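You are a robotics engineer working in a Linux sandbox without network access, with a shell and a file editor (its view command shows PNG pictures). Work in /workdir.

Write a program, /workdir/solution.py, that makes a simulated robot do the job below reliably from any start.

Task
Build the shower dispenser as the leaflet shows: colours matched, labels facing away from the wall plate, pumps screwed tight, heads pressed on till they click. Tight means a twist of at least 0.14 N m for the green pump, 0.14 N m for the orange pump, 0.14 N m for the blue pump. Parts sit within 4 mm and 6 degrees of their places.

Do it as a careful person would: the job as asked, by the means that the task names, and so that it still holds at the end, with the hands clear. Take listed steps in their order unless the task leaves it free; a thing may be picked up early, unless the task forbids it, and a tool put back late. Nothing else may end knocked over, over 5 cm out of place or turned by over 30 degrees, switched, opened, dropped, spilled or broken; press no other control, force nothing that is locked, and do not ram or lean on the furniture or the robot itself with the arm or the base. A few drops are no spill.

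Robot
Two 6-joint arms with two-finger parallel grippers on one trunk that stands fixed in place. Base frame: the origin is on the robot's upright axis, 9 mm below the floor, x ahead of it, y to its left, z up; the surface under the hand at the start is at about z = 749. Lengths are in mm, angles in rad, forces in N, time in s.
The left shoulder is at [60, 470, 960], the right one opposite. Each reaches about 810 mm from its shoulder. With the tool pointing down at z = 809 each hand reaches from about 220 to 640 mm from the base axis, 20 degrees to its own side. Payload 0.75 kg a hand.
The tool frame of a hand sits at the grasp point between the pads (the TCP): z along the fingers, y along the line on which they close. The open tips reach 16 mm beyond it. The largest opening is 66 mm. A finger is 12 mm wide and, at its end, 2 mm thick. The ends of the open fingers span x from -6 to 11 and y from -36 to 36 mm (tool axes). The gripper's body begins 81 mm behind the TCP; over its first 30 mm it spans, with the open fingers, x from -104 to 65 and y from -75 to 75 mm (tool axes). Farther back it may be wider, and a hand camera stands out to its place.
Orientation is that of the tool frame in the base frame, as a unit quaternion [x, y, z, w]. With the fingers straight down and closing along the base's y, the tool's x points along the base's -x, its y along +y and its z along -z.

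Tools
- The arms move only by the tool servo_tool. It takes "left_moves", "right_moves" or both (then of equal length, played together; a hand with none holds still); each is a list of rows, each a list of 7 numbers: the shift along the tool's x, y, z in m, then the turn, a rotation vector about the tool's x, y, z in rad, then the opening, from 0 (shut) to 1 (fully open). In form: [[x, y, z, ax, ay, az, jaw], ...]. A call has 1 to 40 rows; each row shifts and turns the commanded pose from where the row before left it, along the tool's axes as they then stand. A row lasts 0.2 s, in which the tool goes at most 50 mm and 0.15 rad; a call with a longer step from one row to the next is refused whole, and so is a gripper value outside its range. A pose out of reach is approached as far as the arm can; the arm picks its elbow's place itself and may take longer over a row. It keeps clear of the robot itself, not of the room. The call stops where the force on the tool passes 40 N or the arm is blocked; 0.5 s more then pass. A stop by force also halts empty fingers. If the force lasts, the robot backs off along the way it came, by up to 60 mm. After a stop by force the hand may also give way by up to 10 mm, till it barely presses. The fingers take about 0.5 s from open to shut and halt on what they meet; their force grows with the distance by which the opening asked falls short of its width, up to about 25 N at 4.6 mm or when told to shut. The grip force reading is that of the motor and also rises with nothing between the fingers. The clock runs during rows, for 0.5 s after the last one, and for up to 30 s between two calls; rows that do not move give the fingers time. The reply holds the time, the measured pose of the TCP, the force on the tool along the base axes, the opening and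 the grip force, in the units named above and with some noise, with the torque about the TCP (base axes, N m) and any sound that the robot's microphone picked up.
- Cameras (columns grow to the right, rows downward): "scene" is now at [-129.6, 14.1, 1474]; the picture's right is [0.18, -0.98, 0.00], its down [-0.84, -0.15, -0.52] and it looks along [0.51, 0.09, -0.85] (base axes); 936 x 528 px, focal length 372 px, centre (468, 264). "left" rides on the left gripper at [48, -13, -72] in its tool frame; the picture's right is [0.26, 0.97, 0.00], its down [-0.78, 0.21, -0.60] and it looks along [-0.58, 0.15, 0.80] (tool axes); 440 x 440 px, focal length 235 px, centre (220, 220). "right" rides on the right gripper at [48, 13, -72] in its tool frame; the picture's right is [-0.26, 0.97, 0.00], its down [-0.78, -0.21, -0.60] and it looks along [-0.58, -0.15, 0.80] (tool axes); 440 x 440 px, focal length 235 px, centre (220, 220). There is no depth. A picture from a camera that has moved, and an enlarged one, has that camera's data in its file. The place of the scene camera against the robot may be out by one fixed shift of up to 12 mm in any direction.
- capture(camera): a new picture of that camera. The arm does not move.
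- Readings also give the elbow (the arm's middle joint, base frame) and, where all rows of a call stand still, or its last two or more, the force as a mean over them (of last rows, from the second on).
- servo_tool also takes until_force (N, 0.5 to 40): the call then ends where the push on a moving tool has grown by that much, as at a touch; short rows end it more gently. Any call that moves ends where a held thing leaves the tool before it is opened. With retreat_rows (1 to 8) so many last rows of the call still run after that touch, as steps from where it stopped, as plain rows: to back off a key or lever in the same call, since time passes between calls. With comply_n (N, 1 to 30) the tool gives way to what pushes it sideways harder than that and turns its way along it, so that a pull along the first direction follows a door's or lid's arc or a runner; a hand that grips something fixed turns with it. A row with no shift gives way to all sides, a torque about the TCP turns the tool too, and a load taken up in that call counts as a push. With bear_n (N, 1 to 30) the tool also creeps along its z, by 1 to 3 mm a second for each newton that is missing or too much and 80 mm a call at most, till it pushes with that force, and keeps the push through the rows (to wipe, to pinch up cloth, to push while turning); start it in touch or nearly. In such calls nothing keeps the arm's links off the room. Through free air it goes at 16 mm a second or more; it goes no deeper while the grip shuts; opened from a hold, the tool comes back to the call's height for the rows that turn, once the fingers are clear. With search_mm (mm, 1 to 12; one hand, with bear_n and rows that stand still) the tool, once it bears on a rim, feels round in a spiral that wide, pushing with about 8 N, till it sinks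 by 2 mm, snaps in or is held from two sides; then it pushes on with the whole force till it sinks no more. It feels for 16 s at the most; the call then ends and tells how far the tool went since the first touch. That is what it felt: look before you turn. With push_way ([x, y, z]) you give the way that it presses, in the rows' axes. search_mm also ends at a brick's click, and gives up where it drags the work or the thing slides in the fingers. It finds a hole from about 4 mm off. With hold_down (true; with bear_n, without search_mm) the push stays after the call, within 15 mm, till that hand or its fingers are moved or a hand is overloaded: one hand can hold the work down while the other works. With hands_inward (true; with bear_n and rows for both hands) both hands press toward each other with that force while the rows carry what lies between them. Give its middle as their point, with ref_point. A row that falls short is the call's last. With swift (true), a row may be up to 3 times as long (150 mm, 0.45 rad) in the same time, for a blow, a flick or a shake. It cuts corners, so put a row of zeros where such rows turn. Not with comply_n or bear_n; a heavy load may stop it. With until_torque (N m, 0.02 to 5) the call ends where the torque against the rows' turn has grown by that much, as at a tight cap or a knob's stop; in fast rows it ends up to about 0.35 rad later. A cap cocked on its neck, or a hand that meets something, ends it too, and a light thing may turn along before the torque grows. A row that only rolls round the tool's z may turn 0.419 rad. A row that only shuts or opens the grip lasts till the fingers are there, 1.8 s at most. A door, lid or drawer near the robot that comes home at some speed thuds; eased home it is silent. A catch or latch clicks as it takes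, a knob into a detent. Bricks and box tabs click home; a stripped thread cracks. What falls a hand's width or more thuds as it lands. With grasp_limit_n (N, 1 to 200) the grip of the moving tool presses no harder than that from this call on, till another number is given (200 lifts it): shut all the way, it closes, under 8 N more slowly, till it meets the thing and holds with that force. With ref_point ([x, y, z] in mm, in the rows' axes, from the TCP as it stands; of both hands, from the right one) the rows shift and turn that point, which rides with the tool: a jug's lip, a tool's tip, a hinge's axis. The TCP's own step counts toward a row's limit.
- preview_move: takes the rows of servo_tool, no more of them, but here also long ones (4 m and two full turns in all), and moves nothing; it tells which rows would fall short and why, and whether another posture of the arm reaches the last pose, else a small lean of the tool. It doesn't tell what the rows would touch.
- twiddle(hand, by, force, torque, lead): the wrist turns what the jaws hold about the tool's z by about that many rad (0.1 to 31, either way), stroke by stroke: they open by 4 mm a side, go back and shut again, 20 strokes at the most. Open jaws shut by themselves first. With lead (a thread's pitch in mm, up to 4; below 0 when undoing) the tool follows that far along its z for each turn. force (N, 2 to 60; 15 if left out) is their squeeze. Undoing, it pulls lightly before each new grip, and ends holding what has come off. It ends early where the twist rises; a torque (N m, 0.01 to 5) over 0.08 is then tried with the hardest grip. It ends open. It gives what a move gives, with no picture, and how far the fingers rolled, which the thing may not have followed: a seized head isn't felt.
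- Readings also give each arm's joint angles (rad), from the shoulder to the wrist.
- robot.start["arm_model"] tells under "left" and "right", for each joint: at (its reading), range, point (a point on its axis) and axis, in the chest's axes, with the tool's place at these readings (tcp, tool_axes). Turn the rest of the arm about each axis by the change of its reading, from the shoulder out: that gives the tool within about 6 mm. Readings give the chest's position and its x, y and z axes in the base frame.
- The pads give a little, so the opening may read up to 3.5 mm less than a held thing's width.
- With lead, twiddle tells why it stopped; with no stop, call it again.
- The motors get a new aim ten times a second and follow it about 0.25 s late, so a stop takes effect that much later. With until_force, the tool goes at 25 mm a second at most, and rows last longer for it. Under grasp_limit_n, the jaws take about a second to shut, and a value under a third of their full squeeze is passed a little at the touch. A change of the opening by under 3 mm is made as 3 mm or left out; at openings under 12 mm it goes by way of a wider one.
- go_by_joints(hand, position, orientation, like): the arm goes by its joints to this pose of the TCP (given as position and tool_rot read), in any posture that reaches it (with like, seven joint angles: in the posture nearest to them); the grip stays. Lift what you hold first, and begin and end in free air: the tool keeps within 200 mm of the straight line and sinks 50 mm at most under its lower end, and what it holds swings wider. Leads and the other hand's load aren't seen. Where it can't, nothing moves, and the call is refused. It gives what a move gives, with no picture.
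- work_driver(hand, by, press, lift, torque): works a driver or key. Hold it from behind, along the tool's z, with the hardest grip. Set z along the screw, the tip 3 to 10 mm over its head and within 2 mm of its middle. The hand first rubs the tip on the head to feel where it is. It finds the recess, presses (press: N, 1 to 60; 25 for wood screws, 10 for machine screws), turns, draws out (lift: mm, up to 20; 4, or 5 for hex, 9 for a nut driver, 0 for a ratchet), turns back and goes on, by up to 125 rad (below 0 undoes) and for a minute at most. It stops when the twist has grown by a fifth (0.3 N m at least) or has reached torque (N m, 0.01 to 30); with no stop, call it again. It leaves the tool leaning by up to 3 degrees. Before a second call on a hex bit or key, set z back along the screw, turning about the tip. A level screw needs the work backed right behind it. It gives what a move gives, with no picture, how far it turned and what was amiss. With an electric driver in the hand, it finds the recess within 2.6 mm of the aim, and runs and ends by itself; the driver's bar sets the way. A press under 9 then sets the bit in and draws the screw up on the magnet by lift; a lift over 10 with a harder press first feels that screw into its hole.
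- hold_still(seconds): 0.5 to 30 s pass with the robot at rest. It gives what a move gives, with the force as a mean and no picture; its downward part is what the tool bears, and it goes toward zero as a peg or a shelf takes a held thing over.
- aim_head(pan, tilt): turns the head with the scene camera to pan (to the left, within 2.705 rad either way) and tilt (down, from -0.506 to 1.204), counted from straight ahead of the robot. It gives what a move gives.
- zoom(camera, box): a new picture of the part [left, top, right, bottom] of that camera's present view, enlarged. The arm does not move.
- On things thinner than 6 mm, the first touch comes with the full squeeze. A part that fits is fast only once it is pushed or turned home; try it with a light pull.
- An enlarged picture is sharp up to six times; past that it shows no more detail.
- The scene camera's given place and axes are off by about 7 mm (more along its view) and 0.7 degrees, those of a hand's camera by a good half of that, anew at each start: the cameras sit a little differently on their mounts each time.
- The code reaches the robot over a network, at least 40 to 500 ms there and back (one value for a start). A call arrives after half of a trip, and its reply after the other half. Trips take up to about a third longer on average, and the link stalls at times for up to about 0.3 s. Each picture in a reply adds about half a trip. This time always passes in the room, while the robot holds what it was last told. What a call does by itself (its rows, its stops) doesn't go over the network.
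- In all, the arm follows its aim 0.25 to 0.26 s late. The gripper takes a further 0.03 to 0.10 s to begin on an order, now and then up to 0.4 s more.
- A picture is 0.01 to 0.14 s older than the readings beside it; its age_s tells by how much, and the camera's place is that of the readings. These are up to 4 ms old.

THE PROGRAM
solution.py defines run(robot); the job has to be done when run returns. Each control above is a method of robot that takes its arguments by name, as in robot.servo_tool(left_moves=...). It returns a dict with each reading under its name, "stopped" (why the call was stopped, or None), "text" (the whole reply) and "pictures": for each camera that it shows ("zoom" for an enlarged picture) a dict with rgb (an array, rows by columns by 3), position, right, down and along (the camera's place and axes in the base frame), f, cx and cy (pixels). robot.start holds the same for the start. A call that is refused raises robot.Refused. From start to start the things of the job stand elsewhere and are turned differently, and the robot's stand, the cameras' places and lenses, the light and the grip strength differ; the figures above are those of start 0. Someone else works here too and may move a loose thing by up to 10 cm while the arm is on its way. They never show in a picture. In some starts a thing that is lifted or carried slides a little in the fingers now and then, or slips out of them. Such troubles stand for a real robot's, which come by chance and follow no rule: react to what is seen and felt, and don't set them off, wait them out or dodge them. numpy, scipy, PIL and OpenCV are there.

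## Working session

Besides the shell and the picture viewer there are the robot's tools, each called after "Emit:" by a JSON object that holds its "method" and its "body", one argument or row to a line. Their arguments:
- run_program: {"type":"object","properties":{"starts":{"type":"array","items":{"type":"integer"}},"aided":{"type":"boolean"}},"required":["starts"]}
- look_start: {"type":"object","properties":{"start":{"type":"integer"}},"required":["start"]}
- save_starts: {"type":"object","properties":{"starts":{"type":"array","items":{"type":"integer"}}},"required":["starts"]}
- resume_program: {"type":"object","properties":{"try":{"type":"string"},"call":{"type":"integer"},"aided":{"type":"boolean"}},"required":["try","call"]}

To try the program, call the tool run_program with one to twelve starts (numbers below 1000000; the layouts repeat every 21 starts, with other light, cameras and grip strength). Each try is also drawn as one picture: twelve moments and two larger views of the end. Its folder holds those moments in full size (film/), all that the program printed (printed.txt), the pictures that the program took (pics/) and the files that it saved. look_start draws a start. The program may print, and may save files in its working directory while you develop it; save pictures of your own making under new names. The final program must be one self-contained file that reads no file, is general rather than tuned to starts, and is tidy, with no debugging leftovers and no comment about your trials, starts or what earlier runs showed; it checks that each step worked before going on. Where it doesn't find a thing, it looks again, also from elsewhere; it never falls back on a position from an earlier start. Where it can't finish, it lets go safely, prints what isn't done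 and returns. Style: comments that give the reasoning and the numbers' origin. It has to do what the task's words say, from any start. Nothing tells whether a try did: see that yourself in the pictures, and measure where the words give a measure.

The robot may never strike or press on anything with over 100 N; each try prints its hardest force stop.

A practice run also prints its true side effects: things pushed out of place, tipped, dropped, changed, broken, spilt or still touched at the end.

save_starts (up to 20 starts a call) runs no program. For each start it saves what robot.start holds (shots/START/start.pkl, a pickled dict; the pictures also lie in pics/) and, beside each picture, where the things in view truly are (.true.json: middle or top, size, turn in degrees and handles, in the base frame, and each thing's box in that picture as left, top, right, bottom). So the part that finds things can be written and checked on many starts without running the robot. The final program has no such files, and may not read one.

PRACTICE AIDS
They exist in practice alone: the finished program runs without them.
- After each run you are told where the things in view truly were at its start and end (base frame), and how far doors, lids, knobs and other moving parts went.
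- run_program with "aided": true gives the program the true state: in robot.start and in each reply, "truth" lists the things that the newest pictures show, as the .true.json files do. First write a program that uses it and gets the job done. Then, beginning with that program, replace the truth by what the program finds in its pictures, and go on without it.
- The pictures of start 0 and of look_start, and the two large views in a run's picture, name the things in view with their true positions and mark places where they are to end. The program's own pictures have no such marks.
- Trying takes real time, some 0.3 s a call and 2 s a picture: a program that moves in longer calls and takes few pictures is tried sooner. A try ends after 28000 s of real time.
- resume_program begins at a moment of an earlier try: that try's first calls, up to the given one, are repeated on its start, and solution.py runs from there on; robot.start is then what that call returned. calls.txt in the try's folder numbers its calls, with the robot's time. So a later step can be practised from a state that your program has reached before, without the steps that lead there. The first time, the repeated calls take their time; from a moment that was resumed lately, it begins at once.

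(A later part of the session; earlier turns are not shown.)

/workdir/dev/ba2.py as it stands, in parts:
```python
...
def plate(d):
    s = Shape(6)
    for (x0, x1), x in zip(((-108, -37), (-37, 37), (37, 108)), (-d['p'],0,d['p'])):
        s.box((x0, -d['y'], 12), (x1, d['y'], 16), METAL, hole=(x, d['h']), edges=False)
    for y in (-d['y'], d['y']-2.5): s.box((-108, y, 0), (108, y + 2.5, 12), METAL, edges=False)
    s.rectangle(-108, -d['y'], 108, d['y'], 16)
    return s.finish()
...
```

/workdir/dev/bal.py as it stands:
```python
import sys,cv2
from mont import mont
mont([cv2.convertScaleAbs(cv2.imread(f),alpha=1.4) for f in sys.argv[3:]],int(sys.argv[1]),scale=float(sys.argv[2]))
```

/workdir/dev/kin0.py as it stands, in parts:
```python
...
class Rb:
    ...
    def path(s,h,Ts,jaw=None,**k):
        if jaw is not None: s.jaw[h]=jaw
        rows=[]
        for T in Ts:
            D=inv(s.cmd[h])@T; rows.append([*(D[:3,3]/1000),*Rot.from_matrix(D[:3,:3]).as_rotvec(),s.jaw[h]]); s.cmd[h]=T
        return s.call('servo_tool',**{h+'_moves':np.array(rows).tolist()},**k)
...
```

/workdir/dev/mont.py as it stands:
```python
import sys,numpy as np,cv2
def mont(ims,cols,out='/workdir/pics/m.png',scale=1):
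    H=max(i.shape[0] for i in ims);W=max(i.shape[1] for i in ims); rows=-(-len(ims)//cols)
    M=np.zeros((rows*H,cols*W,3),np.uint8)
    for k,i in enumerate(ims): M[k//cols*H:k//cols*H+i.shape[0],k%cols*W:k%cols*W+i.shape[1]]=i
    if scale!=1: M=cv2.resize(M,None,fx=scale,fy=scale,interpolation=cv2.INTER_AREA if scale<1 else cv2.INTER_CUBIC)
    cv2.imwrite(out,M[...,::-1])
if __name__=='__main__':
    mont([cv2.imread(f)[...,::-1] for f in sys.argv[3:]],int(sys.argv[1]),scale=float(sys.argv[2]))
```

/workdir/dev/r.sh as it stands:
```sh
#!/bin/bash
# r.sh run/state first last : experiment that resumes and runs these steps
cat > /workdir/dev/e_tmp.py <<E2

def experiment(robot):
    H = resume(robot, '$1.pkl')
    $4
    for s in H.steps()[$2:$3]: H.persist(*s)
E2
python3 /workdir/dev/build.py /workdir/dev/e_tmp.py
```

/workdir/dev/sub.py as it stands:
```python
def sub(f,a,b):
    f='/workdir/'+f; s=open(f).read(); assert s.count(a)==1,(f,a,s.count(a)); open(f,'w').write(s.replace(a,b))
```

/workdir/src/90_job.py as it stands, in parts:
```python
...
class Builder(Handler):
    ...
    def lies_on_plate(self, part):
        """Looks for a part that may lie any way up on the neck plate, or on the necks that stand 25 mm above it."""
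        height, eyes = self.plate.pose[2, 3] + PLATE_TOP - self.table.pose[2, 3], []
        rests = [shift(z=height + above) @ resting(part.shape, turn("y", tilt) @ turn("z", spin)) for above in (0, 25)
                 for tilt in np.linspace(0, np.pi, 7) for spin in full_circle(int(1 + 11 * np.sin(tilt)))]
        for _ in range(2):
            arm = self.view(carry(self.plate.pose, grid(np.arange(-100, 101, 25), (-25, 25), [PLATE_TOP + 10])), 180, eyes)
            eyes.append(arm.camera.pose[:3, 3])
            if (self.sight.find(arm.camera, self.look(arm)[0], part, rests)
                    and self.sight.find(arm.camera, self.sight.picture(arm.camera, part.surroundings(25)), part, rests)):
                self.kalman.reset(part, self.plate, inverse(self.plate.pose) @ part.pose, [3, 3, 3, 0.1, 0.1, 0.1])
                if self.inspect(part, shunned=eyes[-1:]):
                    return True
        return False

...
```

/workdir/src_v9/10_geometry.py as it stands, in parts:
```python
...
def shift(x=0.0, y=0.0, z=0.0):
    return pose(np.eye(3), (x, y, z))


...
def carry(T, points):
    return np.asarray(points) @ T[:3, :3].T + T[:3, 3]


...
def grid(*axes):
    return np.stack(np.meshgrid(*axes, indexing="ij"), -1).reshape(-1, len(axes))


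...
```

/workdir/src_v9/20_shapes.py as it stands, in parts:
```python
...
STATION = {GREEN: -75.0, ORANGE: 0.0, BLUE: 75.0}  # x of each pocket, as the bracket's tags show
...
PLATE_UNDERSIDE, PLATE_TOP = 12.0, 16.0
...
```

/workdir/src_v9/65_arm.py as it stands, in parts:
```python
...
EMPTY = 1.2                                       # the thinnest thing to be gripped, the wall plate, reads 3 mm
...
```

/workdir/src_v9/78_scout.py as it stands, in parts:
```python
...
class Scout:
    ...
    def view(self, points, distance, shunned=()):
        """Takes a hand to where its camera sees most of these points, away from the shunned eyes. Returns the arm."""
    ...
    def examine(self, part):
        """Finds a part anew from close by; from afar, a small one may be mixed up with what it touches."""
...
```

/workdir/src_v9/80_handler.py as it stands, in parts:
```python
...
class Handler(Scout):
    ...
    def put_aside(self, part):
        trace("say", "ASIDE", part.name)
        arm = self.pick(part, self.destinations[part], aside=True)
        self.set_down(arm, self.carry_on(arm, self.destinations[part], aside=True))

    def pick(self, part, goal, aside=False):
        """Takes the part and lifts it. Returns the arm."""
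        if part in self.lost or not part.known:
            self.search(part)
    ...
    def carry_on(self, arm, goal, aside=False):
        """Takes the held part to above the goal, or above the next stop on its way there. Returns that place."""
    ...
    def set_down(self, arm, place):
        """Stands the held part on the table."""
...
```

```bash
cd /workdir; head -30 runs/066_start96/trace.txt | cut -c1-190; ls runs/066_start96/bal | head -20 | tr '\n' ' '
```

```text
733  1408     mv l   [ 362.   62. 1007.] miss [ 0.3  0.7 -1.1] [ 0  1  1 -3  1  1] F [-11  16  -6] op 66.0
734  1408   look l br:0.58 pl:0.60 gpu:0.68 opu:0.78 bpu:0.79 gco:0.84 oco:0.79 bco:0.81 ghe:0.21 ghe:0.22 LOST ['ghe']
735  1408   look l br:0.65 pl:0.61 gpu:0.68 opu:0.79 gco:0.80 oco:0.80 ghe:0.16 ghe:0.19 LOST ['ghe']
736  1414     mv l   [397. 108. 984.] miss [1.7 0.3 1.1] [-2  1 -6 -1  2 -6] F [14 -8  0] op 66.0
737  1414   look l pl:0.62 gpu:0.36 gpu:0.39 gco:0.21 gco:0.23 ohe:0.83 ghe:0.10 ghe:0.15 LOST ['gco', 'ghe']
738  1414   look l pl:0.62 gpu:0.35 gpu:0.35 gco:0.33 gco:0.33 ohe:0.83 ghe:0.10!13 ghe:0.20 LOST ['ghe']
739  1420     mv l   [ 297.  639. 1061.] miss [-2.9 -2.   0.8] [ 6 -8  5 -9  8 14] F [9 6 3] op 66.0
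740  1426     mv r   [367.  -8. 984.] miss [ 0.7  1.5 -1.1] [ 0  8 -9 -1  4 -2] F [-7 -8  0] op 65.7
741  1426   look r gbo:0.75 obo:0.80 bbo:0.55 br:0.31 br:0.42 pl:0.43 gpu:0.60 opu:0.75 bpu:0.71 gco:0.79 oco:0.64 bco:0.67 ghe:0.17 ghe:0.09 LOST ['ghe']
742  1426   look r obo:0.78 pl:0.21 pl:0.28 gpu:0.67 opu:0.67 bpu:0.67 gco:0.84 oco:0.52 bco:0.45 ghe:0.09 ghe:0.16!28 LOST ['ghe']
743  1429     mv r   [368. -10. 989.] miss [ 0.8 -0.9 -0.6] [ -1   2  -5 -12   7  13] F [ 2  2 -8] op 65.7
744  1429   look r obo:0.84 bbo:0.54 br:0.36 br:0.40 pl:0.36 pl:0.40 gpu:0.56 opu:0.72 bpu:0.68 gco:0.77 oco:0.64 bco:0.83 ghe:0.41!19 ghe:0.12
745  1429   look r obo:0.74 pl:0.17 pl:0.29 gpu:0.57 opu:0.66 bpu:0.71 gco:0.82 oco:0.44 bco:0.40 bco:0.42 ghe:0.06 ghe:0.04 LOST ['ghe']
746  1437     mv r   [ 298. -641. 1055.] miss [-2.2  0.3 -4.6] [ -7  -4  19   5 -12  -9] F [ 8 -5  3] op 65.7
747  1442     mv l   [392. 106. 991.] miss [-4.   1.   0.8] [  2 -10  15   1   2  -3] F [-12   7  -1] op 66.0
748  1442   look l pl:0.84 gpu:0.67 opu:0.77 gco:0.73 oco:0.67 ghe:0.02 ghe:0.36
749  1442   look l gpu:0.71 gco:0.80 ohe:0.83 bhe:0.16!16 bhe:0.27 ghe:0.24 ghe:0.26 LOST ['bhe', 'ghe']
750  1447     mv l   [ 352.   84. 1005.] miss [ 1.  -2.3  1.4] [  3   5 -10  -4   0   6] F [ 11 -12   2] op 66.0
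751  1447   look l br:0.33 br:0.33 pl:0.71 gpu:0.80 opu:0.83 gco:0.78 oco:0.83 bco:0.79 ghe:0.23!15 ghe:0.09 LOST ['ghe']
752  1447   look l pl:0.82 gpu:0.81 opu:0.78 gco:0.74 oco:0.81 ghe:0.17 ghe:0.23 LOST ['ghe']
753  1452     mv l   [438. 146. 965.] miss [ 0.3  0.8 -1.1] [ -2  -1   6   1  -5 -11] F [-16   8  -3] op 66.0
754  1452   look l pl:0.80 gpu:0.48 opu:0.65 bpu:0.84 gco:0.29 gco:0.31 oco:0.77 bco:0.82
755  1458     mv l   [408. 109. 975.] miss [ 0.5 -1.2  1.2] [  0   3 -10   3   5  -1] F [ 0  1 -7] op 66.0
756  1458   look l pl:0.69 opu:0.80 bpu:0.82 oco:0.80 bco:0.83
757  1467     mv l   [ 299.  642. 1063.] miss [-1.2  0.8  2.9] [ 0 -3 -7 -7  8  2] F [9 6 3] op 66.0
763  1467   look s gbo:0.77!33 gbo:0.81 br:0.68 pl:0.60 gpu:0.81 opu:0.79 bpu:0.83 gco:0.81 oco:0.84 bco:0.82 ghe:0.18 ghe:0.17 ohe:0.86 bhe:0.17 bhe:0.66 LOST ['ghe']
763  1467   SEARCH green head [515.  90. 755.]
764  1480     mv r   [497. -10. 856.] miss [3.4 1.1 5.3] [ -2  -1 -12   1   2   5] F [-3 -2  4] op 65.7
765  1480   look r obo:0.77 bbo:0.48 br:0.47 bco:0.38 bco:0.27
765  1480   SEARCH green head [194.4  41.2 755. ]
1000.png 1002.png 1009.png 1011.png 1013.png 1015.png 1017.png 1020.png 1022.png 1024.png 1027.png 1029.png 1030.png 1033.png 1036.png 1039.png 1042.png 1044.png 1046.png 1048.png 
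```

```bash
cd /workdir; python3 dev/bal.py 4 1 runs/066_start96/bal/{734,741,754,756}.png
```

```text
(no output)
```

View /workdir/pics/m.png

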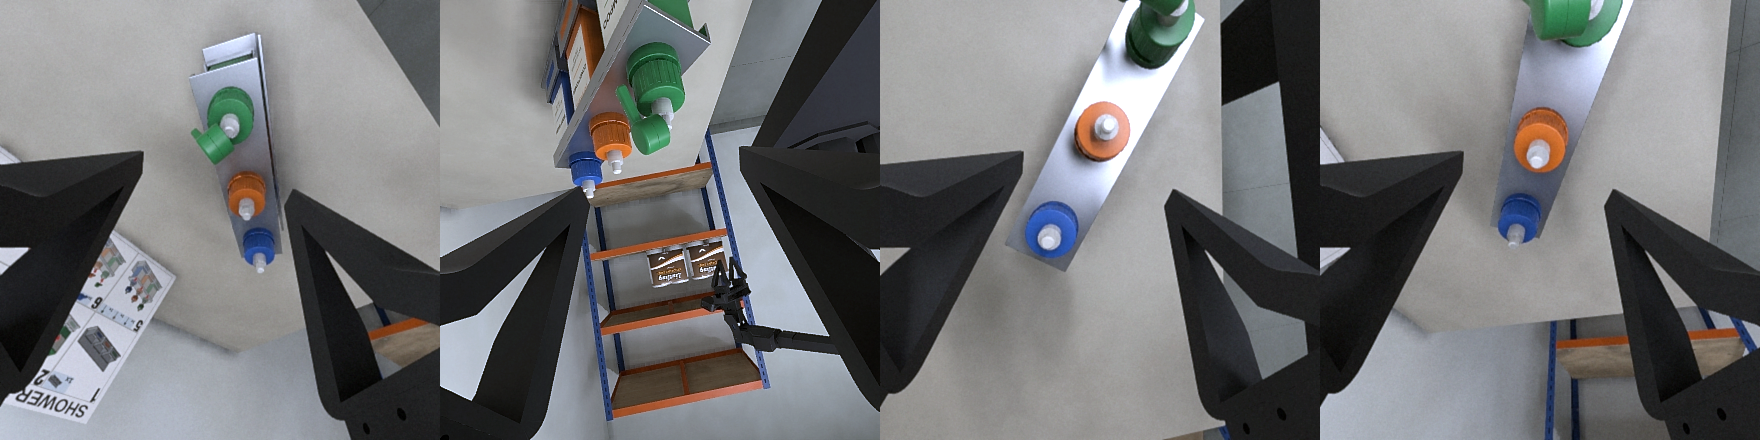

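```bash
cd /workdir; cat > /tmp/e.py <<'EOF'
import sys; sys.path.insert(0,'dev')
from sub import sub
sub('src/90_job.py','''        for _ in range(2):
            arm = self.view(carry(self.plate.pose, grid(np.arange(-100, 101, 25), (-25, 25), [PLATE_TOP + 10])), 180, eyes)
''','''        around_its_neck, all_along = STATION[part.material] + np.arange(-40, 41, 20), np.arange(-100, 101, 25)
        for stretch in (around_its_neck, around_its_neck, all_along):
            arm = self.view(carry(self.plate.pose @ shift(z=PLATE_TOP), grid(stretch, (-25, 25), (10, 50))), 180, eyes)
''')
EOF
python3 /tmp/e.py; grep -n "^STATION" src/*.py; dev/r.sh 065_start96/state_732 16 17 "globals().update(range=lambda *a: __import__('builtins').range(*((3,) if a==(9,) and __import__('sys')._getframe(1).f_code.co_name=='persist' else a)))"
```

```text
src/20_shapes.py:9:STATION = {GREEN: -75.0, ORANGE: 0.0, BLUE: 75.0}  # x of each pocket, as the bracket's tags show
2829 lines
```

Emit:
{"method": "resume_program", "body": {
  "try": "065_start96",
  "call": 732
}}

```text
start 96: the program ran to its end; ended at 1861 s after 261 calls; force stops 0; side effects: none; picture: runs/067_start96/film.png
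truly, at the start (base frame, mm): dispenser bracket middle [394.0, -108.0, 782.0], turned 67.0 degrees; shampoo bottle middle [391.0, 265.0, 819.0], turned -160.0 degrees; green collar middle [272.0, -9.0, 751.0], turned -71.0 degrees; conditioner bottle middle [517.0, 200.0, 819.0], turned 155.0 degrees; orange collar middle [601.0, 355.0, 751.0], turned -54.0 degrees; body wash bottle middle [431.0, 358.0, 819.0], turned 133.0 degrees; neck plate middle [555.0, -110.0, 755.0], turned 82.0 degrees; green pump middle [516.0, -198.0, 765.0], turned 169.0 degrees; green pump head middle [574.0, -412.0, 756.0], turned 117.0 degrees; orange pump middle [316.0, -469.0, 758.0], turned 144.0 degrees; orange pump head middle [284.0, -128.0, 756.0], turned -87.0 degrees; blue pump middle [271.0, -178.0, 758.0], turned -179.0 degrees; blue pump head middle [264.0, -217.0, 755.0], turned 139.0 degrees
truly, at the end (base frame, mm): dispenser bracket middle [415.0, 112.0, 782.0], turned 45.0 degrees; shampoo bottle middle [363.0, 56.0, 823.0], turned 45.0 degrees; green collar middle [363.0, 56.0, 874.0], turned -117.0 degrees; conditioner bottle middle [416.0, 109.0, 823.0], turned 45.0 degrees; orange collar middle [416.0, 108.0, 874.0], turned -131.0 degrees; body wash bottle middle [470.0, 162.0, 823.0], turned 46.0 degrees; blue collar middle [469.0, 161.0, 874.0], turned -59.0 degrees; neck plate middle [416.0, 108.0, 862.0], turned 45.0 degrees; green pump middle [363.0, 56.0, 844.0], turned 105.0 degrees; green pump head middle [452.0, 364.0, 756.0], turned 152.0 degrees; orange pump middle [416.0, 109.0, 844.0], turned -84.0 degrees; orange pump head middle [284.0, -128.0, 756.0], turned -87.0 degrees; blue pump middle [470.0, 162.0, 844.0], turned 152.0 degrees; blue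 pump head middle [260.0, -219.0, 756.0], turned 142.0 degrees
Trying to press the green head on: the green head does not sit right
Trying to press the green head on: the green head does not go in
Trying to press the green head on: the green head does not go in
```

```bash
cd /workdir; grep -v "  mv " runs/067_start96/trace.txt | grep -n "FEED\|STIR\|plan\|gripped\|bring\|SETBACK\|RESULT\|DOWN" | cut -c1-170 | head -70
```

```text
15:758  1478   RESULT green head [   7.6  -18.8   10.5    4.7 -134.6  -84.7]
16:758  1478 SETBACK the green head does not sit right ['fit_head', 'fit']
19:765  1484  plan green head left w 22 at [371.3  71.4 917.1] tilt 80 q [ 1.1  0.4  2.2 -2.4  1.  -0.2] cost 3.5
21:767  1498  plan green head left w 22 at [371.6  70.7 917.2] tilt 80 q [ 1.2  0.4  2.2 -2.4  1.  -0.2] cost 2.9
23:773  1507  gripped green head 21.1 of 22 force 25.8
25:775  1508  bring green head GOAL [370.6  69.  911.6] 44
31:787  1529   FEED green head [ 1.  -1.7  1.1] 1.2 depth -1.1 0 elbow 1.82
32:788  1533   STIR green head [ 0.2 -0.5  0.9] 0.5 depth -0.9 0 elbow 1.82
33:789  1536   STIR green head [-0.1 -0.1  0.7] 0.3 depth -0.7 0 elbow 1.82
37:801  1549   FEED green head [ 0.9 -1.   0.9] 0.5 depth -0.9 0 elbow 1.81
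38:802  1553   STIR green head [ 1.2 -0.5  0.8] 0.7 depth -0.8 0 elbow 1.81
39:803  1557   STIR green head [-0.1  0.7  0.7] 0.1 depth -0.7 0 elbow 1.81
43:812  1567   FEED green head [ 1.3 -3.   1.1] 0.9 depth -1.1 0 elbow 1.81
44:813  1571   STIR green head [-0.3 -0.9  0.7] 0.5 depth -0.7 0 elbow 1.81
45:814  1575   STIR green head [-0.2 -0.2  0.4] 0.4 depth -0.4 0 elbow 1.81
49:826  1588   FEED green head [ 1.2 -1.8  0.7] 1.1 depth -0.7 0 elbow 1.81
50:827  1592   STIR green head [ 0.7 -0.9  0.6] 0.9 depth -0.6 0 elbow 1.81
51:828  1595   STIR green head [0.6 0.8 0.5] 0.4 depth -0.5 0 elbow 1.81
55:837  1605   FEED green head [-0.  -0.7  0.6] 0.6 depth -0.6 0 elbow 1.81
56:838  1609   STIR green head [ 0.2 -1.2  0.4] 0.7 depth -0.4 0 elbow 1.81
57:839  1612   STIR green head [-1.2 -0.4  0.4] 0.3 depth -0.4 0 elbow 1.81
61:850  1625   FEED green head [ 2.  -2.6  1.1] 1.1 depth -1.1 0 elbow 1.81
62:851  1628   STIR green head [ 1.2 -1.2  0.5] 0.6 depth -0.5 0 elbow 1.81
63:852  1632   STIR green head [ 2.  -1.9  0.2] 0.7 depth -0.2 0 elbow 1.80
67:861  1642   FEED green head [0.2 0.4 0.8] 1.1 depth -0.8 0 elbow 1.83
68:862  1646   STIR green head [-0.4  1.2  0.5] 0.8 depth -0.5 0 elbow 1.83
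69:863  1650   STIR green head [-0.5  1.4  0.4] 0.8 depth -0.4 0 elbow 1.83
70:864  1653 SETBACK the green head does not go in ['fit_head', 'fit', 'feed']
72:865  1654  bring green head relay [470.  440.  742.6] -150
76:880  1675  plan green head left w 22 at [469.6 440.5 762.6] tilt 10 q [ 0.2  0.6  1.8 -0.2  0.9  2.3] cost 0.6
78:882  1686  plan green head left w 22 at [469.6 440.6 762.6] tilt 10 q [ 0.2  0.6  1.8 -0.2  0.9  2.3] cost 0.2
80:888  1694  gripped green head 21.1 of 22 force 25.8
82:890  1696  bring green head GOAL [371.7  67.9 911.6] 44
88:901  1713   FEED green head [ 1.6 -1.7  0.2] 1.1 depth -0.2 0 elbow 1.75
89:902  1717   STIR green head [ 0.1 -0.  -0.4] 0.4 depth 0.4 0 elbow 1.75
90:903  1720   STIR green head [-0.3  0.4 -0.6] 0.3 depth 0.6 0 elbow 1.75
94:912  1731   FEED green head [ 1.3 -2.2 -0. ] 1.0 depth 0.0 0 elbow 1.75
95:913  1734   STIR green head [-0.1 -0.3 -0.5] 0.5 depth 0.5 0 elbow 1.75
96:914  1738   STIR green head [-0.6 -0.1 -0.9] 0.5 depth 0.9 0 elbow 1.75
100:923  1748   FEED green head [-0.4 -1.5 -0.6] 0.5 depth 0.6 0 elbow 1.71
101:924  1752   STIR green head [-0.7 -0.9 -1.2] 0.3 depth 1.2 0 elbow 1.70
102:925  1756   STIR green head [ 0.2 -1.7 -0.8] 0.7 depth 0.8 0 elbow 1.71
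106:937  1769   FEED green head [ 2.1 -1.  -0.3] 0.8 depth 0.3 0 elbow 1.69
107:938  1773   STIR green head [ 0.8  1.1 -1. ] 0.1 depth 1.0 0 elbow 1.69
108:939  1777   STIR green head [ 0.6  0.7 -0.9] 0.2 depth 0.9 0 elbow 1.69
112:948  1787   FEED green head [-1.  -1.2 -0.5] 0.3 depth 0.5 0 elbow 1.68
113:949  1791   STIR green head [-1.  -0.3 -0.8] 0.1 depth 0.8 0 elbow 1.69
114:950  1794   STIR green head [-1.6  0.2 -0.9] 0.2 depth 0.9 0 elbow 1.69
118:962  1808   FEED green head [ 2.8 -2.7  1.4] 0.7 depth -1.4 0 elbow 1.66
119:963  1812   STIR green head [ 1.8 -1.6  0.7] 0.3 depth -0.7 0 elbow 1.66
120:964  1815   STIR green head [ 0.8 -0.6  0.5] 0.2 depth -0.5 0 elbow 1.66
124:974  1827   FEED green head [ 0.7 -0.   0.1] 0.8 depth -0.1 0 elbow 1.68
125:975  1830   STIR green head [-0.8  1.8 -0.2] 0.4 depth 0.2 0 elbow 1.68
126:976  1834   STIR green head [-0.9  2.4 -0.2] 0.6 depth 0.2 0 elbow 1.68
127:977  1836 SETBACK the green head does not go in ['fit_head', 'fit', 'feed']
129:978  1837  bring green head relay [470.  385.  742.8] -30
```

```bash
cd /workdir; sed -n '/^890 /,/^915 /p' runs/067_start96/trace.txt | cut -c1-200; ls runs/067_start96/bal | tr '\n' ' ' | cut -c1-700
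```

```text
890  1696   look l ghe:0.50 ghe:0.79 in hand [  6.    0.4  -0.8   1.2 -20.5   2.7]
890  1696  bring green head GOAL [371.7  67.9 911.6] 44
891  1702     mv l   [358.  65. 968.] miss [-2.5  0.3  0.2] [ 5 -5  7 -4 -1 -1] F [-4  5  1] op 21.1
892  1702   look l pl:0.76 opu:0.80 gco:0.81 oco:0.82 ghe:0.69 ghe:0.70 ohe:0.85 bhe:0.19 gpu:0.80 LOST ['bhe'] in hand [  6.5   0.5  -1.    2.1 -20.5   2.5]
893  1702   look s gbo:0.78 br:0.54 pl:0.59 gco:0.82 oco:0.72 gpu:0.81 ghe:0.31
894  1705     mv l   [362.  65. 953.] miss [ 1.5  0.6 -0.8] [-4  3 -2  2  1 -2] F [ 1 -3  5] op 21.1
895  1706     mv l   [396.  46. 957.] miss [ 0.8  1.5 -1.2] [-3 -1  5  2 -4 -2] F [-10  11  -3] op 21.1
896  1706   look l opu:0.72 oco:0.79 ghe:0.58 ghe:0.63 gpu:0.81 in hand [  6.8   0.1  -1.2   1.6 -20.4   2.1]
897  1706   look s gbo:0.80 br:0.62 pl:0.69 opu:0.79 bpu:0.83 gco:0.82 oco:0.80 bco:0.80 gpu:0.83
898  1706   look l gpu:0.81 ghe:0.58 ghe:0.62 in hand [  7.4   0.1  -1.6   2.  -20.3   1.9]
899  1710     mv l   [359.  65. 949.] miss [-0.6 -0.7  0.9] [ 1 -1 -2  2  2 -5] F [ 1 -2  6] op 21.1
900  1712     mv l   [359.  66. 942.] miss [ 0.3 -0.   0.5] [ 1 -1  0 -7 -1 11] F [ 2 -1  6] op 21.1
901  1713     mv l T [361.  64. 939.] miss [ 1.9 -2.4  7.3] [ 2 -8 -9 -8  0  4] F [ 1  0 12] op 21.1
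901  1713   FEED green head [ 1.6 -1.7  0.2] 1.1 depth -0.2 0 elbow 1.75
902  1717     mv l T [359.  66. 937.] miss [ 1.9 -2.4  7.3] [-1 -9 -7  4 -4 -5] F [ 0 -1 12] op 21.1
902  1717   STIR green head [ 0.1 -0.  -0.4] 0.4 depth 0.4 0 elbow 1.75
903  1720     mv l T [359.  66. 937.] miss [ 2.2 -2.2  7.3] [ 0 -9 -7 -3 -4  5] F [ 0  4 12] op 21.1
903  1720   STIR green head [-0.3  0.4 -0.6] 0.3 depth 0.6 0 elbow 1.75
904  1722     mv l   [359.  66. 953.] miss [-0.3  0.6 -1.7] [ 0  1  4 -1 -2  7] F [ 0 -1 -8] op 21.1
906  1724     mv l   [395.  44. 958.] miss [ 0.1 -1.  -0.6] [ 1  2  0  1 -5 -7] F [-9 11 -3] op 21.1
907  1724   look l gpu:0.73 opu:0.76 oco:0.78 ghe:0.62 ghe:0.66 gpu:0.79 gpu:0.78 in hand [  7.    0.2  -1.4   2.2 -20.3   1.9]
908  1724   look s gbo:0.80 br:0.63 pl:0.64 opu:0.81 bpu:0.83 gco:0.83 oco:0.80 bco:0.83 gpu:0.82
909  1724   look l gpu:0.78 oco:0.80 ghe:0.55 ghe:0.55 in hand [  7.7   0.2  -1.6   2.5 -20.2   1.9]
910  1728     mv l   [359.  66. 950.] miss [-0.1 -0.1  1.3] [ 2 -1 -5 -5  7  5] F [ 2 -2  5] op 21.1
911  1729     mv l   [359.  66. 941.] miss [ 0.3 -0.  -0.3] [ 0  2 -4  0  5  0] F [ 2 -1  6] op 21.1
912  1731     mv l T [361.  64. 938.] miss [ 2.  -2.5  6.7] [-1 -6 -9  2 -2 -3] F [ 1 -2 12] op 21.1
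912  1731   FEED green head [ 1.3 -2.2 -0. ] 1.0 depth 0.0 0 elbow 1.75
913  1734     mv l T [359.  65. 938.] miss [ 2.1 -3.1  7.7] [-2 -9 -6  8 -9 -8] F [ 2 -1 11] op 21.1
913  1734   STIR green head [-0.1 -0.3 -0.5] 0.5 depth 0.5 0 elbow 1.75
914  1738     mv l T [359.  66. 937.] miss [ 1.9 -3.6  7.5] [ -2  -9  -4  12 -14  -7] F [ 3 -1 13] op 21.1
914  1738   STIR green head [-0.6 -0.1 -0.9] 0.5 depth 0.9 0 elbow 1.75
915  1740     mv l   [358.  66. 953.] miss [-1.   0.3 -1.8] [  0  -2  10   4 -11  -4] F [ 0  0 -8] op 21.1
734.png 735.png 737.png 738.png 741.png 742.png 744.png 745.png 748.png 749.png 751.png 752.png 754.png 755.png 758.png 765.png 767.png 770.png 775.png 777.png 778.png 781.png 782.png 783.png 791.png 793.png 794.png 795.png 805.png 807.png 808.png 809.png 816.png 818.png 819.png 820.png 830.png 832.png 833.png 834.png 841.png 843.png 844.png 845.png 854.png 856.png 857.png 858.png 867.png 873.png 880.png 882.png 885.png 890.png 892.png 893.png 896.png 897.png 898.png 905.png 907.png 908.png 909.png 916.png 918.png 919.png 920.png 927.png 929.png 930.png 931.png 941.png 943.png 944.png 945.png 952.png 954.png 955.png 956.png 966.png 968.png 969.png 970.png 980.png 986.png 993.png 
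```

```bash
cd /workdir; python3 dev/bal.py 4 1 runs/067_start96/bal/{882,885,890,892,896,898,905,909}.png
```

```text
(no output)
```

View /workdir/pics/m.png

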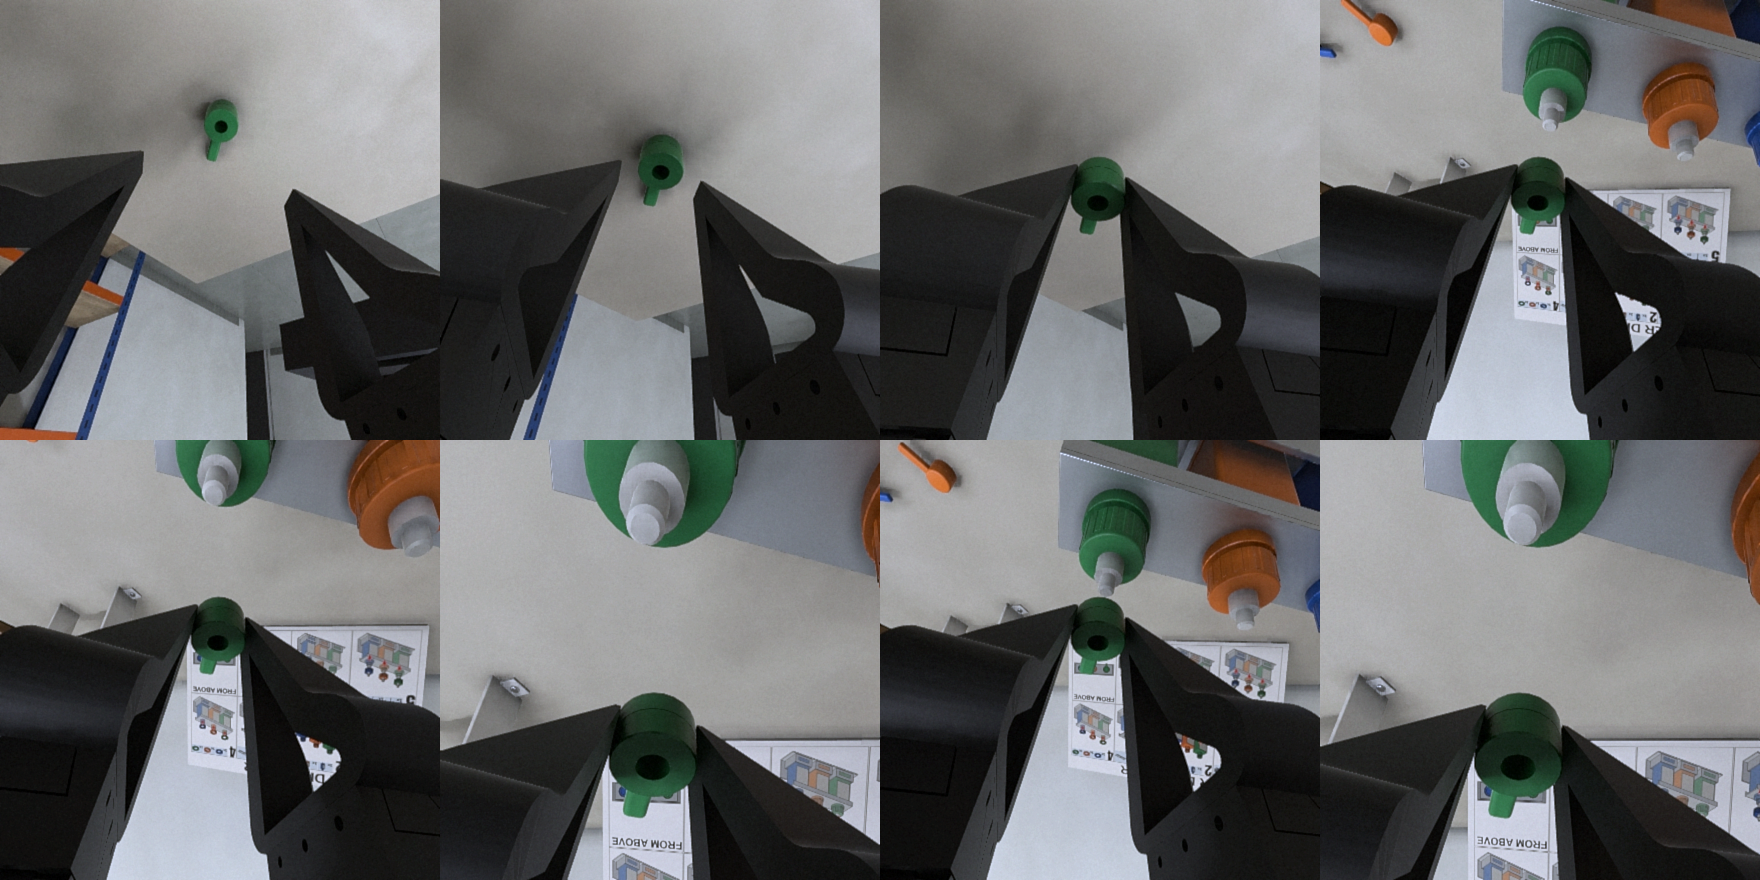

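```bash
cd /workdir; grep -n -A12 "^def head_shape" src/20_shapes.py; sed -n '/^865 /,/^889 /p' runs/067_start96/trace.txt | grep look | cut -c1-160; ls dev | tr '\n' ' '
```

```text
200:def head_shape(colour):
201-    s = Shape(2.5)
202-    s.drum(10.9, 0, HEAD_TOP, colour, rounding=1.5)
203-    s.box((-3.9, -33.9, 11.8), (3.9, -9, 17.7), colour, rounding=1.5)
204-    return s.finish()
205-
206-
207-def rack_shape():
208-    s = Shape(7)
209-    for (x0, x1), x in zip(((-90, -30), (-30, 30), (30, 90)), (-60, 0, 60)):
210-        s.box((x0, -23, 121), (x1, 23, 127), WHITE, hole=(x, 8.7), edges=False)
211-    for x, foot in ((-90, -112), (84, 90)):
212-        s.box((x, -23, 0), (x + 6, 23, 121), WHITE, edges=False)
867  1661   look l ghe:0.51 ghe:0.52 in hand [ 1.1  0.4  0.1  3.7 -5.8  7.6]
873  1670   look l ghe:0.52 ghe:0.52
880  1675   look s gbo:0.81 br:0.61 pl:0.70 gpu:0.83 opu:0.83 bpu:0.83 gco:0.82 oco:0.83 bco:0.79 ghe:0.21 ghe:0.54 ohe:0.86 bhe:0.67
882  1686   look l ghe:0.62 ghe:0.62
885  1690   look l ghe:0.50
ahead.py ba.pkl ba.py ba2.py bal.py build.py cases.py cov.py cov2.py crop.py dims.json drag.py dry.py e1.py e10.py e11.py e12.py e13.py e2.py e20.py e21.py e22.py e23.py e3.py e4.py e5.py e6.py e7.py e8.py e9.py e_tmp.py g.sh hd.py hook.py hops.py kin0.py lay.py layouts.pkl lib.py many.py mem.py mont.py r.sh rad.py reach.py refit.py s.py show.py sub.py t1.py t10.py t11.py t12.py t13.py t14.py t15.py t16.py t2.py t3.py t4.py t5.py t6.py t7.py t8.py t9.py vis0.py 
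```

```bash
cd /workdir; cat src/20_shapes.py | sed -n 1,150p
```

```text
# ---------------------------------------------------------------------------------------------
# Solid models. All sizes were measured by fitting these models to close-up pictures.
# ---------------------------------------------------------------------------------------------

# Upright metal faces mirror the table and look unlike level ones, so they count as a material.
TABLE, GREEN, ORANGE, BLUE, WHITE, METAL, METAL_SIDE, BLACK = range(8)
COLOURS = {GREEN: "green", ORANGE: "orange", BLUE: "blue"}
STATION = {GREEN: -75.0, ORANGE: 0.0, BLUE: 75.0}  # x of each pocket, as the bracket's tags show
POCKET_Y = -1.55
FLOOR, RIM, LIP, WALL_TOP = 4.0, 32.1, 34.3, 70.0  # heights in the bracket; the lip flares out from the rim
SHOULDER, MOUTH = 115.0, 145.0                     # heights on a bottle
PLATE_UNDERSIDE, PLATE_TOP = 12.0, 16.0
COLLAR_TOP = 8.8
TUBE_END, CAP_TOP, NUT_TOP, STEM_TOP = -112.0, 19.3, 30.0, 39.0  # from the lower rim of a pump's cap
HEAD_TOP = 18.2
FULL_OPENING = 66.0
TIP_REACH, TIP_SIDE = 16.0, 2.5                    # the middle of the fingertips, along the tool's z and x
FAR = 1e5

# A box is cut by three pairs of planes, and its rounded edges by six slanted pairs more.
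SLABS = unit(np.array([[1, 0, 0], [0, 1, 0], [0, 0, 1], [1, 1, 0], [1, -1, 0],
                       [1, 0, 1], [1, 0, -1], [0, 1, 1], [0, 1, -1]], float))


class Shape:
    """Boxes and upright drums, with sample points on the lines that can show as edges.

    A sample is a point, a tangent and a radius. With a radius it stands for the outline of a
    rounded surface, which lies that far beside the point, square to the line of sight.
    """

    def __init__(self, spacing):
        self.spacing, self.solids, self.samples, self.slabs = spacing, [], [], SLABS[:3]

    def _add_samples(self, points, tangents, radius):
        for side in (radius, -radius) if radius else (0,):
            self.samples.append(np.c_[points, tangents, np.full(len(points), side)])

    def line(self, a, b, radius=0):
        a, b = np.array(a, float), np.array(b, float)
        count = int(np.linalg.norm(b - a) / self.spacing + 0.437)
        points = a + (np.arange(count)[:, None] + 0.5) / max(count, 1) * (b - a)
        self._add_samples(points, np.tile(unit(b - a), (count, 1)), radius)

    def rectangle(self, x0, y0, x1, y1, z):
        corners = [(x0, y0, z), (x1, y0, z), (x1, y1, z), (x0, y1, z)]
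        for k in range(4):
            self.line(corners[k - 1], corners[k])

    def circle(self, x, z, size, radius=0):
        a = full_circle(max(12, int(2 * np.pi * size / min(self.spacing, 3.5))))
        self._add_samples(np.c_[x + size * np.cos(a), size * np.sin(a), z + 0 * a],
                          np.c_[-np.sin(a), np.cos(a), 0 * a], radius)

    def box(self, low, high, material, rounding=0, hole=(0, 0), edges=True):
        """A box; hole is the x and the radius of an upright hole through it."""
        middle = (np.array(low) + high) / 2
        half = high - middle - rounding
        reach = abs(SLABS) @ half + rounding
        if rounding:
            self.slabs = SLABS
        else:
            reach[3:] += 1
        self.solids.append((SLABS @ middle - reach, SLABS @ middle + reach, FAR, *hole, material))
        if edges:
            for k, u, v in itertools.product(range(3), (-1, 1), (-1, 1)):
                self.line(middle + half * np.roll([-1, u, v], k), middle + half * np.roll([1, u, v], k), rounding)
        if hole[1]:
            self.circle(hole[0], high[2], hole[1])

    def drum(self, size, z0, z1, material, bore=0, rounding=0, rims=(True, True)):
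        """A cylinder about the z axis; rims tells whether its lower and upper edge are sharp."""
        high = np.r_[size + 0.1, size + 0.1, z1, [FAR] * 6]
        low = np.r_[-high[:2], z0, -high[3:]]
        self.solids.append((low, high, size, 0, bore, material))
        self.line((0, 0, z0 + rounding), (0, 0, z1 - rounding), size)
        for z, inward in itertools.compress(((z0, 1), (z1, -1)), rims):
            self.circle(0, z + inward * rounding, size - rounding, rounding)
            if bore:
                self.circle(0, z, bore)

    def finish(self):
        low, high, self.size, self.hole_x, self.hole_size, self.material = map(np.array, zip(*self.solids))
        self.low, self.high = low[:, :len(self.slabs)], high[:, :len(self.slabs)]
        samples = np.vstack(self.samples)
        self.points, self.tangents, self.radii = samples[:, :3], samples[:, 3:6], samples[:, 6]
        self.corners = grid(*zip(low[:, :3].min(0), high[:, :3].max(0)))
        self.middle = self.corners.mean(0)
        self.reach = np.linalg.norm(self.corners[0] - self.middle)
        cloud = np.vstack([self._skin(*solid) for solid in zip(low[:, :3], high[:, :3], self.size)])
        self.skin = cloud[np.unique(np.round(cloud / 3), axis=0, return_index=True)[1]]
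        return self

    @staticmethod
    def _skin(low, high, size):
        """Points at most 16 mm apart on one solid, for testing a carried part against obstacles."""
        axes = [np.linspace(a, b, int((b - a) / 16) + 2) for a, b in zip(low, high)]
        if size < FAR:
            a, z = grid(full_circle(8), axes[2]).T
            return np.c_[size * np.cos(a), size * np.sin(a), z]
        points = grid(*axes)
        return points[((points == low) | (points == high)).any(1)]

    def cast(self, origin, rays):
        """Distance, material and face number of what each ray meets first (distance FAR: nothing)."""
        slope = (rays @ self.slabs.T).T[:, None, :]
        slope = 1 / np.where(abs(slope) < 1e-9, 1e-9, slope)
        a = (self.low - self.slabs @ origin).T[:, :, None] * slope
        b = (self.high - self.slabs @ origin).T[:, :, None] * slope
        near = np.minimum(a, b)
        face, enter, leave = near.argmax(0), near.max(0), np.maximum(a, b).min(0)
        flat = rays[:, 0] ** 2 + rays[:, 1] ** 2 + 1e-12

        def through_cylinder(x, size):
            half = (origin[0] - x)[:, None] * rays[:, 0] + origin[1] * rays[:, 1]
            root = half ** 2 - flat * ((origin[0] - x) ** 2 + origin[1] ** 2 - size ** 2)[:, None]
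            root = np.sign(root) * np.sqrt(abs(root))
            return (-half - root) / flat, (-half + root) / flat

        if self.size.min() < FAR:
            first, last = through_cylinder(0 * self.size, self.size)
            face[first > enter] = len(SLABS)
            enter, leave = np.maximum(enter, first), np.minimum(leave, last)
        if self.hole_size.any():
            first, last = through_cylinder(self.hole_x, self.hole_size)
            in_hole = (first < enter) & (enter < last)
            face[in_hole] = len(SLABS) + 1
            enter = np.where(in_hole, last, enter)
        enter[(enter >= leave) | (enter < 0)] = FAR
        solid, ray = enter.argmin(0), np.arange(len(rays))
        material, face = self.material[solid], face[solid, ray]
        return enter[solid, ray], np.where((material == METAL) & (face != 2), METAL_SIDE, material), face

    def distance(self, points):
        """Distance of each point from the shape, below zero inside; holes count as filled."""
        out = np.maximum(self.low[:, None, :3] - points, points - self.high[:, None, :3])
        drums = self.size < FAR
        out[drums, :, 0] = np.hypot(points[:, 0], points[:, 1]) - self.size[drums, None]
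        out[drums, :, 1] = -FAR
        return (np.linalg.norm(np.maximum(out, 0), axis=2) + np.minimum(out.max(2), 0)).min(0)


def bracket_shape():
    """The wall plate is on the +y side, so labels and spouts face -y in every part's own frame."""
    s = Shape(6)
    s.box((-118, -32, 0), (118, 28.7, FLOOR), METAL, edges=False)
    s.box((-118, 28.7, 0), (118, 32, WALL_TOP), METAL, edges=False)
    s.line((-118, -32, FLOOR), (118, -32, FLOOR))
    s.rectangle(-118, 28.7, 118, 32, WALL_TOP)
```

```bash
cd /workdir; cat > /tmp/e.py <<'EOF'
import sys; sys.path.insert(0,'dev')
from sub import sub
sub('src/80_handler.py','''                self.set_down(arm, self.carry_on(arm, self.destinations[part], aside=True))
        if arm.held and arm.opening > EMPTY:
''','''                self.set_down(arm, self.carry_on(arm, self.destinations[part], aside=True))
                if part.kind == "head":  # one that did not go on may be upside down, which shows only in its spout
                    self.examine(part)
        if arm.held and arm.opening > EMPTY:
''')
EOF
python3 /tmp/e.py; ls runs/067_start96/state*; tail -3 runs/067_start96/calls.txt | cut -c1-100;  dev/r.sh 067_start96/state_864 16 17 "globals().update(range=lambda *a: __import__('builtins').range(*((3,) if a==(9,) and __import__('sys')._getframe(1).f_code.co_name=='persist' else a))); H.free_hand(H.arms[0])"
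```

```text
runs/067_start96/state_758.pkl
runs/067_start96/state_864.pkl
runs/067_start96/state_977.pkl
991 1860.3 s zoom
992 1860.6 s zoom
993 1861.0 s zoom
2831 lines
```

Emit:
{"method": "resume_program", "body": {
  "try": "067_start96",
  "call": 864
}}

```text
start 96: the program ran to its end; ended at 1715 s after 42 calls; force stops 0; side effects: none; picture: runs/068_start96/film.png
truly, at the start (base frame, mm): dispenser bracket middle [394.0, -108.0, 782.0], turned 67.0 degrees; shampoo bottle middle [391.0, 265.0, 819.0], turned -160.0 degrees; green collar middle [272.0, -9.0, 751.0], turned -71.0 degrees; conditioner bottle middle [517.0, 200.0, 819.0], turned 155.0 degrees; orange collar middle [601.0, 355.0, 751.0], turned -54.0 degrees; body wash bottle middle [431.0, 358.0, 819.0], turned 133.0 degrees; neck plate middle [555.0, -110.0, 755.0], turned 82.0 degrees; green pump middle [516.0, -198.0, 765.0], turned 169.0 degrees; green pump head middle [574.0, -412.0, 756.0], turned 117.0 degrees; orange pump middle [316.0, -469.0, 758.0], turned 144.0 degrees; orange pump head middle [284.0, -128.0, 756.0], turned -87.0 degrees; blue pump middle [271.0, -178.0, 758.0], turned -179.0 degrees; blue pump head middle [264.0, -217.0, 755.0], turned 139.0 degrees
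truly, at the end (base frame, mm): dispenser bracket middle [415.0, 112.0, 782.0], turned 44.0 degrees; shampoo bottle middle [362.0, 57.0, 823.0], turned 44.0 degrees; green collar middle [362.0, 57.0, 874.0], turned -117.0 degrees; conditioner bottle middle [416.0, 110.0, 823.0], turned 45.0 degrees; orange collar middle [415.0, 109.0, 874.0], turned -131.0 degrees; body wash bottle middle [470.0, 163.0, 823.0], turned 45.0 degrees; blue collar middle [469.0, 162.0, 874.0], turned -59.0 degrees; neck plate middle [416.0, 109.0, 862.0], turned 45.0 degrees; green pump middle [362.0, 57.0, 844.0], turned 104.0 degrees; green pump head middle [455.0, 438.0, 756.0], turned 32.0 degrees; orange pump middle [416.0, 110.0, 844.0], turned -84.0 degrees; orange pump head middle [284.0, -128.0, 756.0], turned -87.0 degrees; blue pump middle [470.0, 163.0, 844.0], turned 151.0 degrees; blue pump head middle [260.0, -219.0, 756.0], turned 142.0 degrees
Trying to press the green head on: no grasp takes the green head to its place
Trying to press the green head on: no grasp takes the green head to its place
Trying to press the green head on: no grasp takes the green head to its place
```

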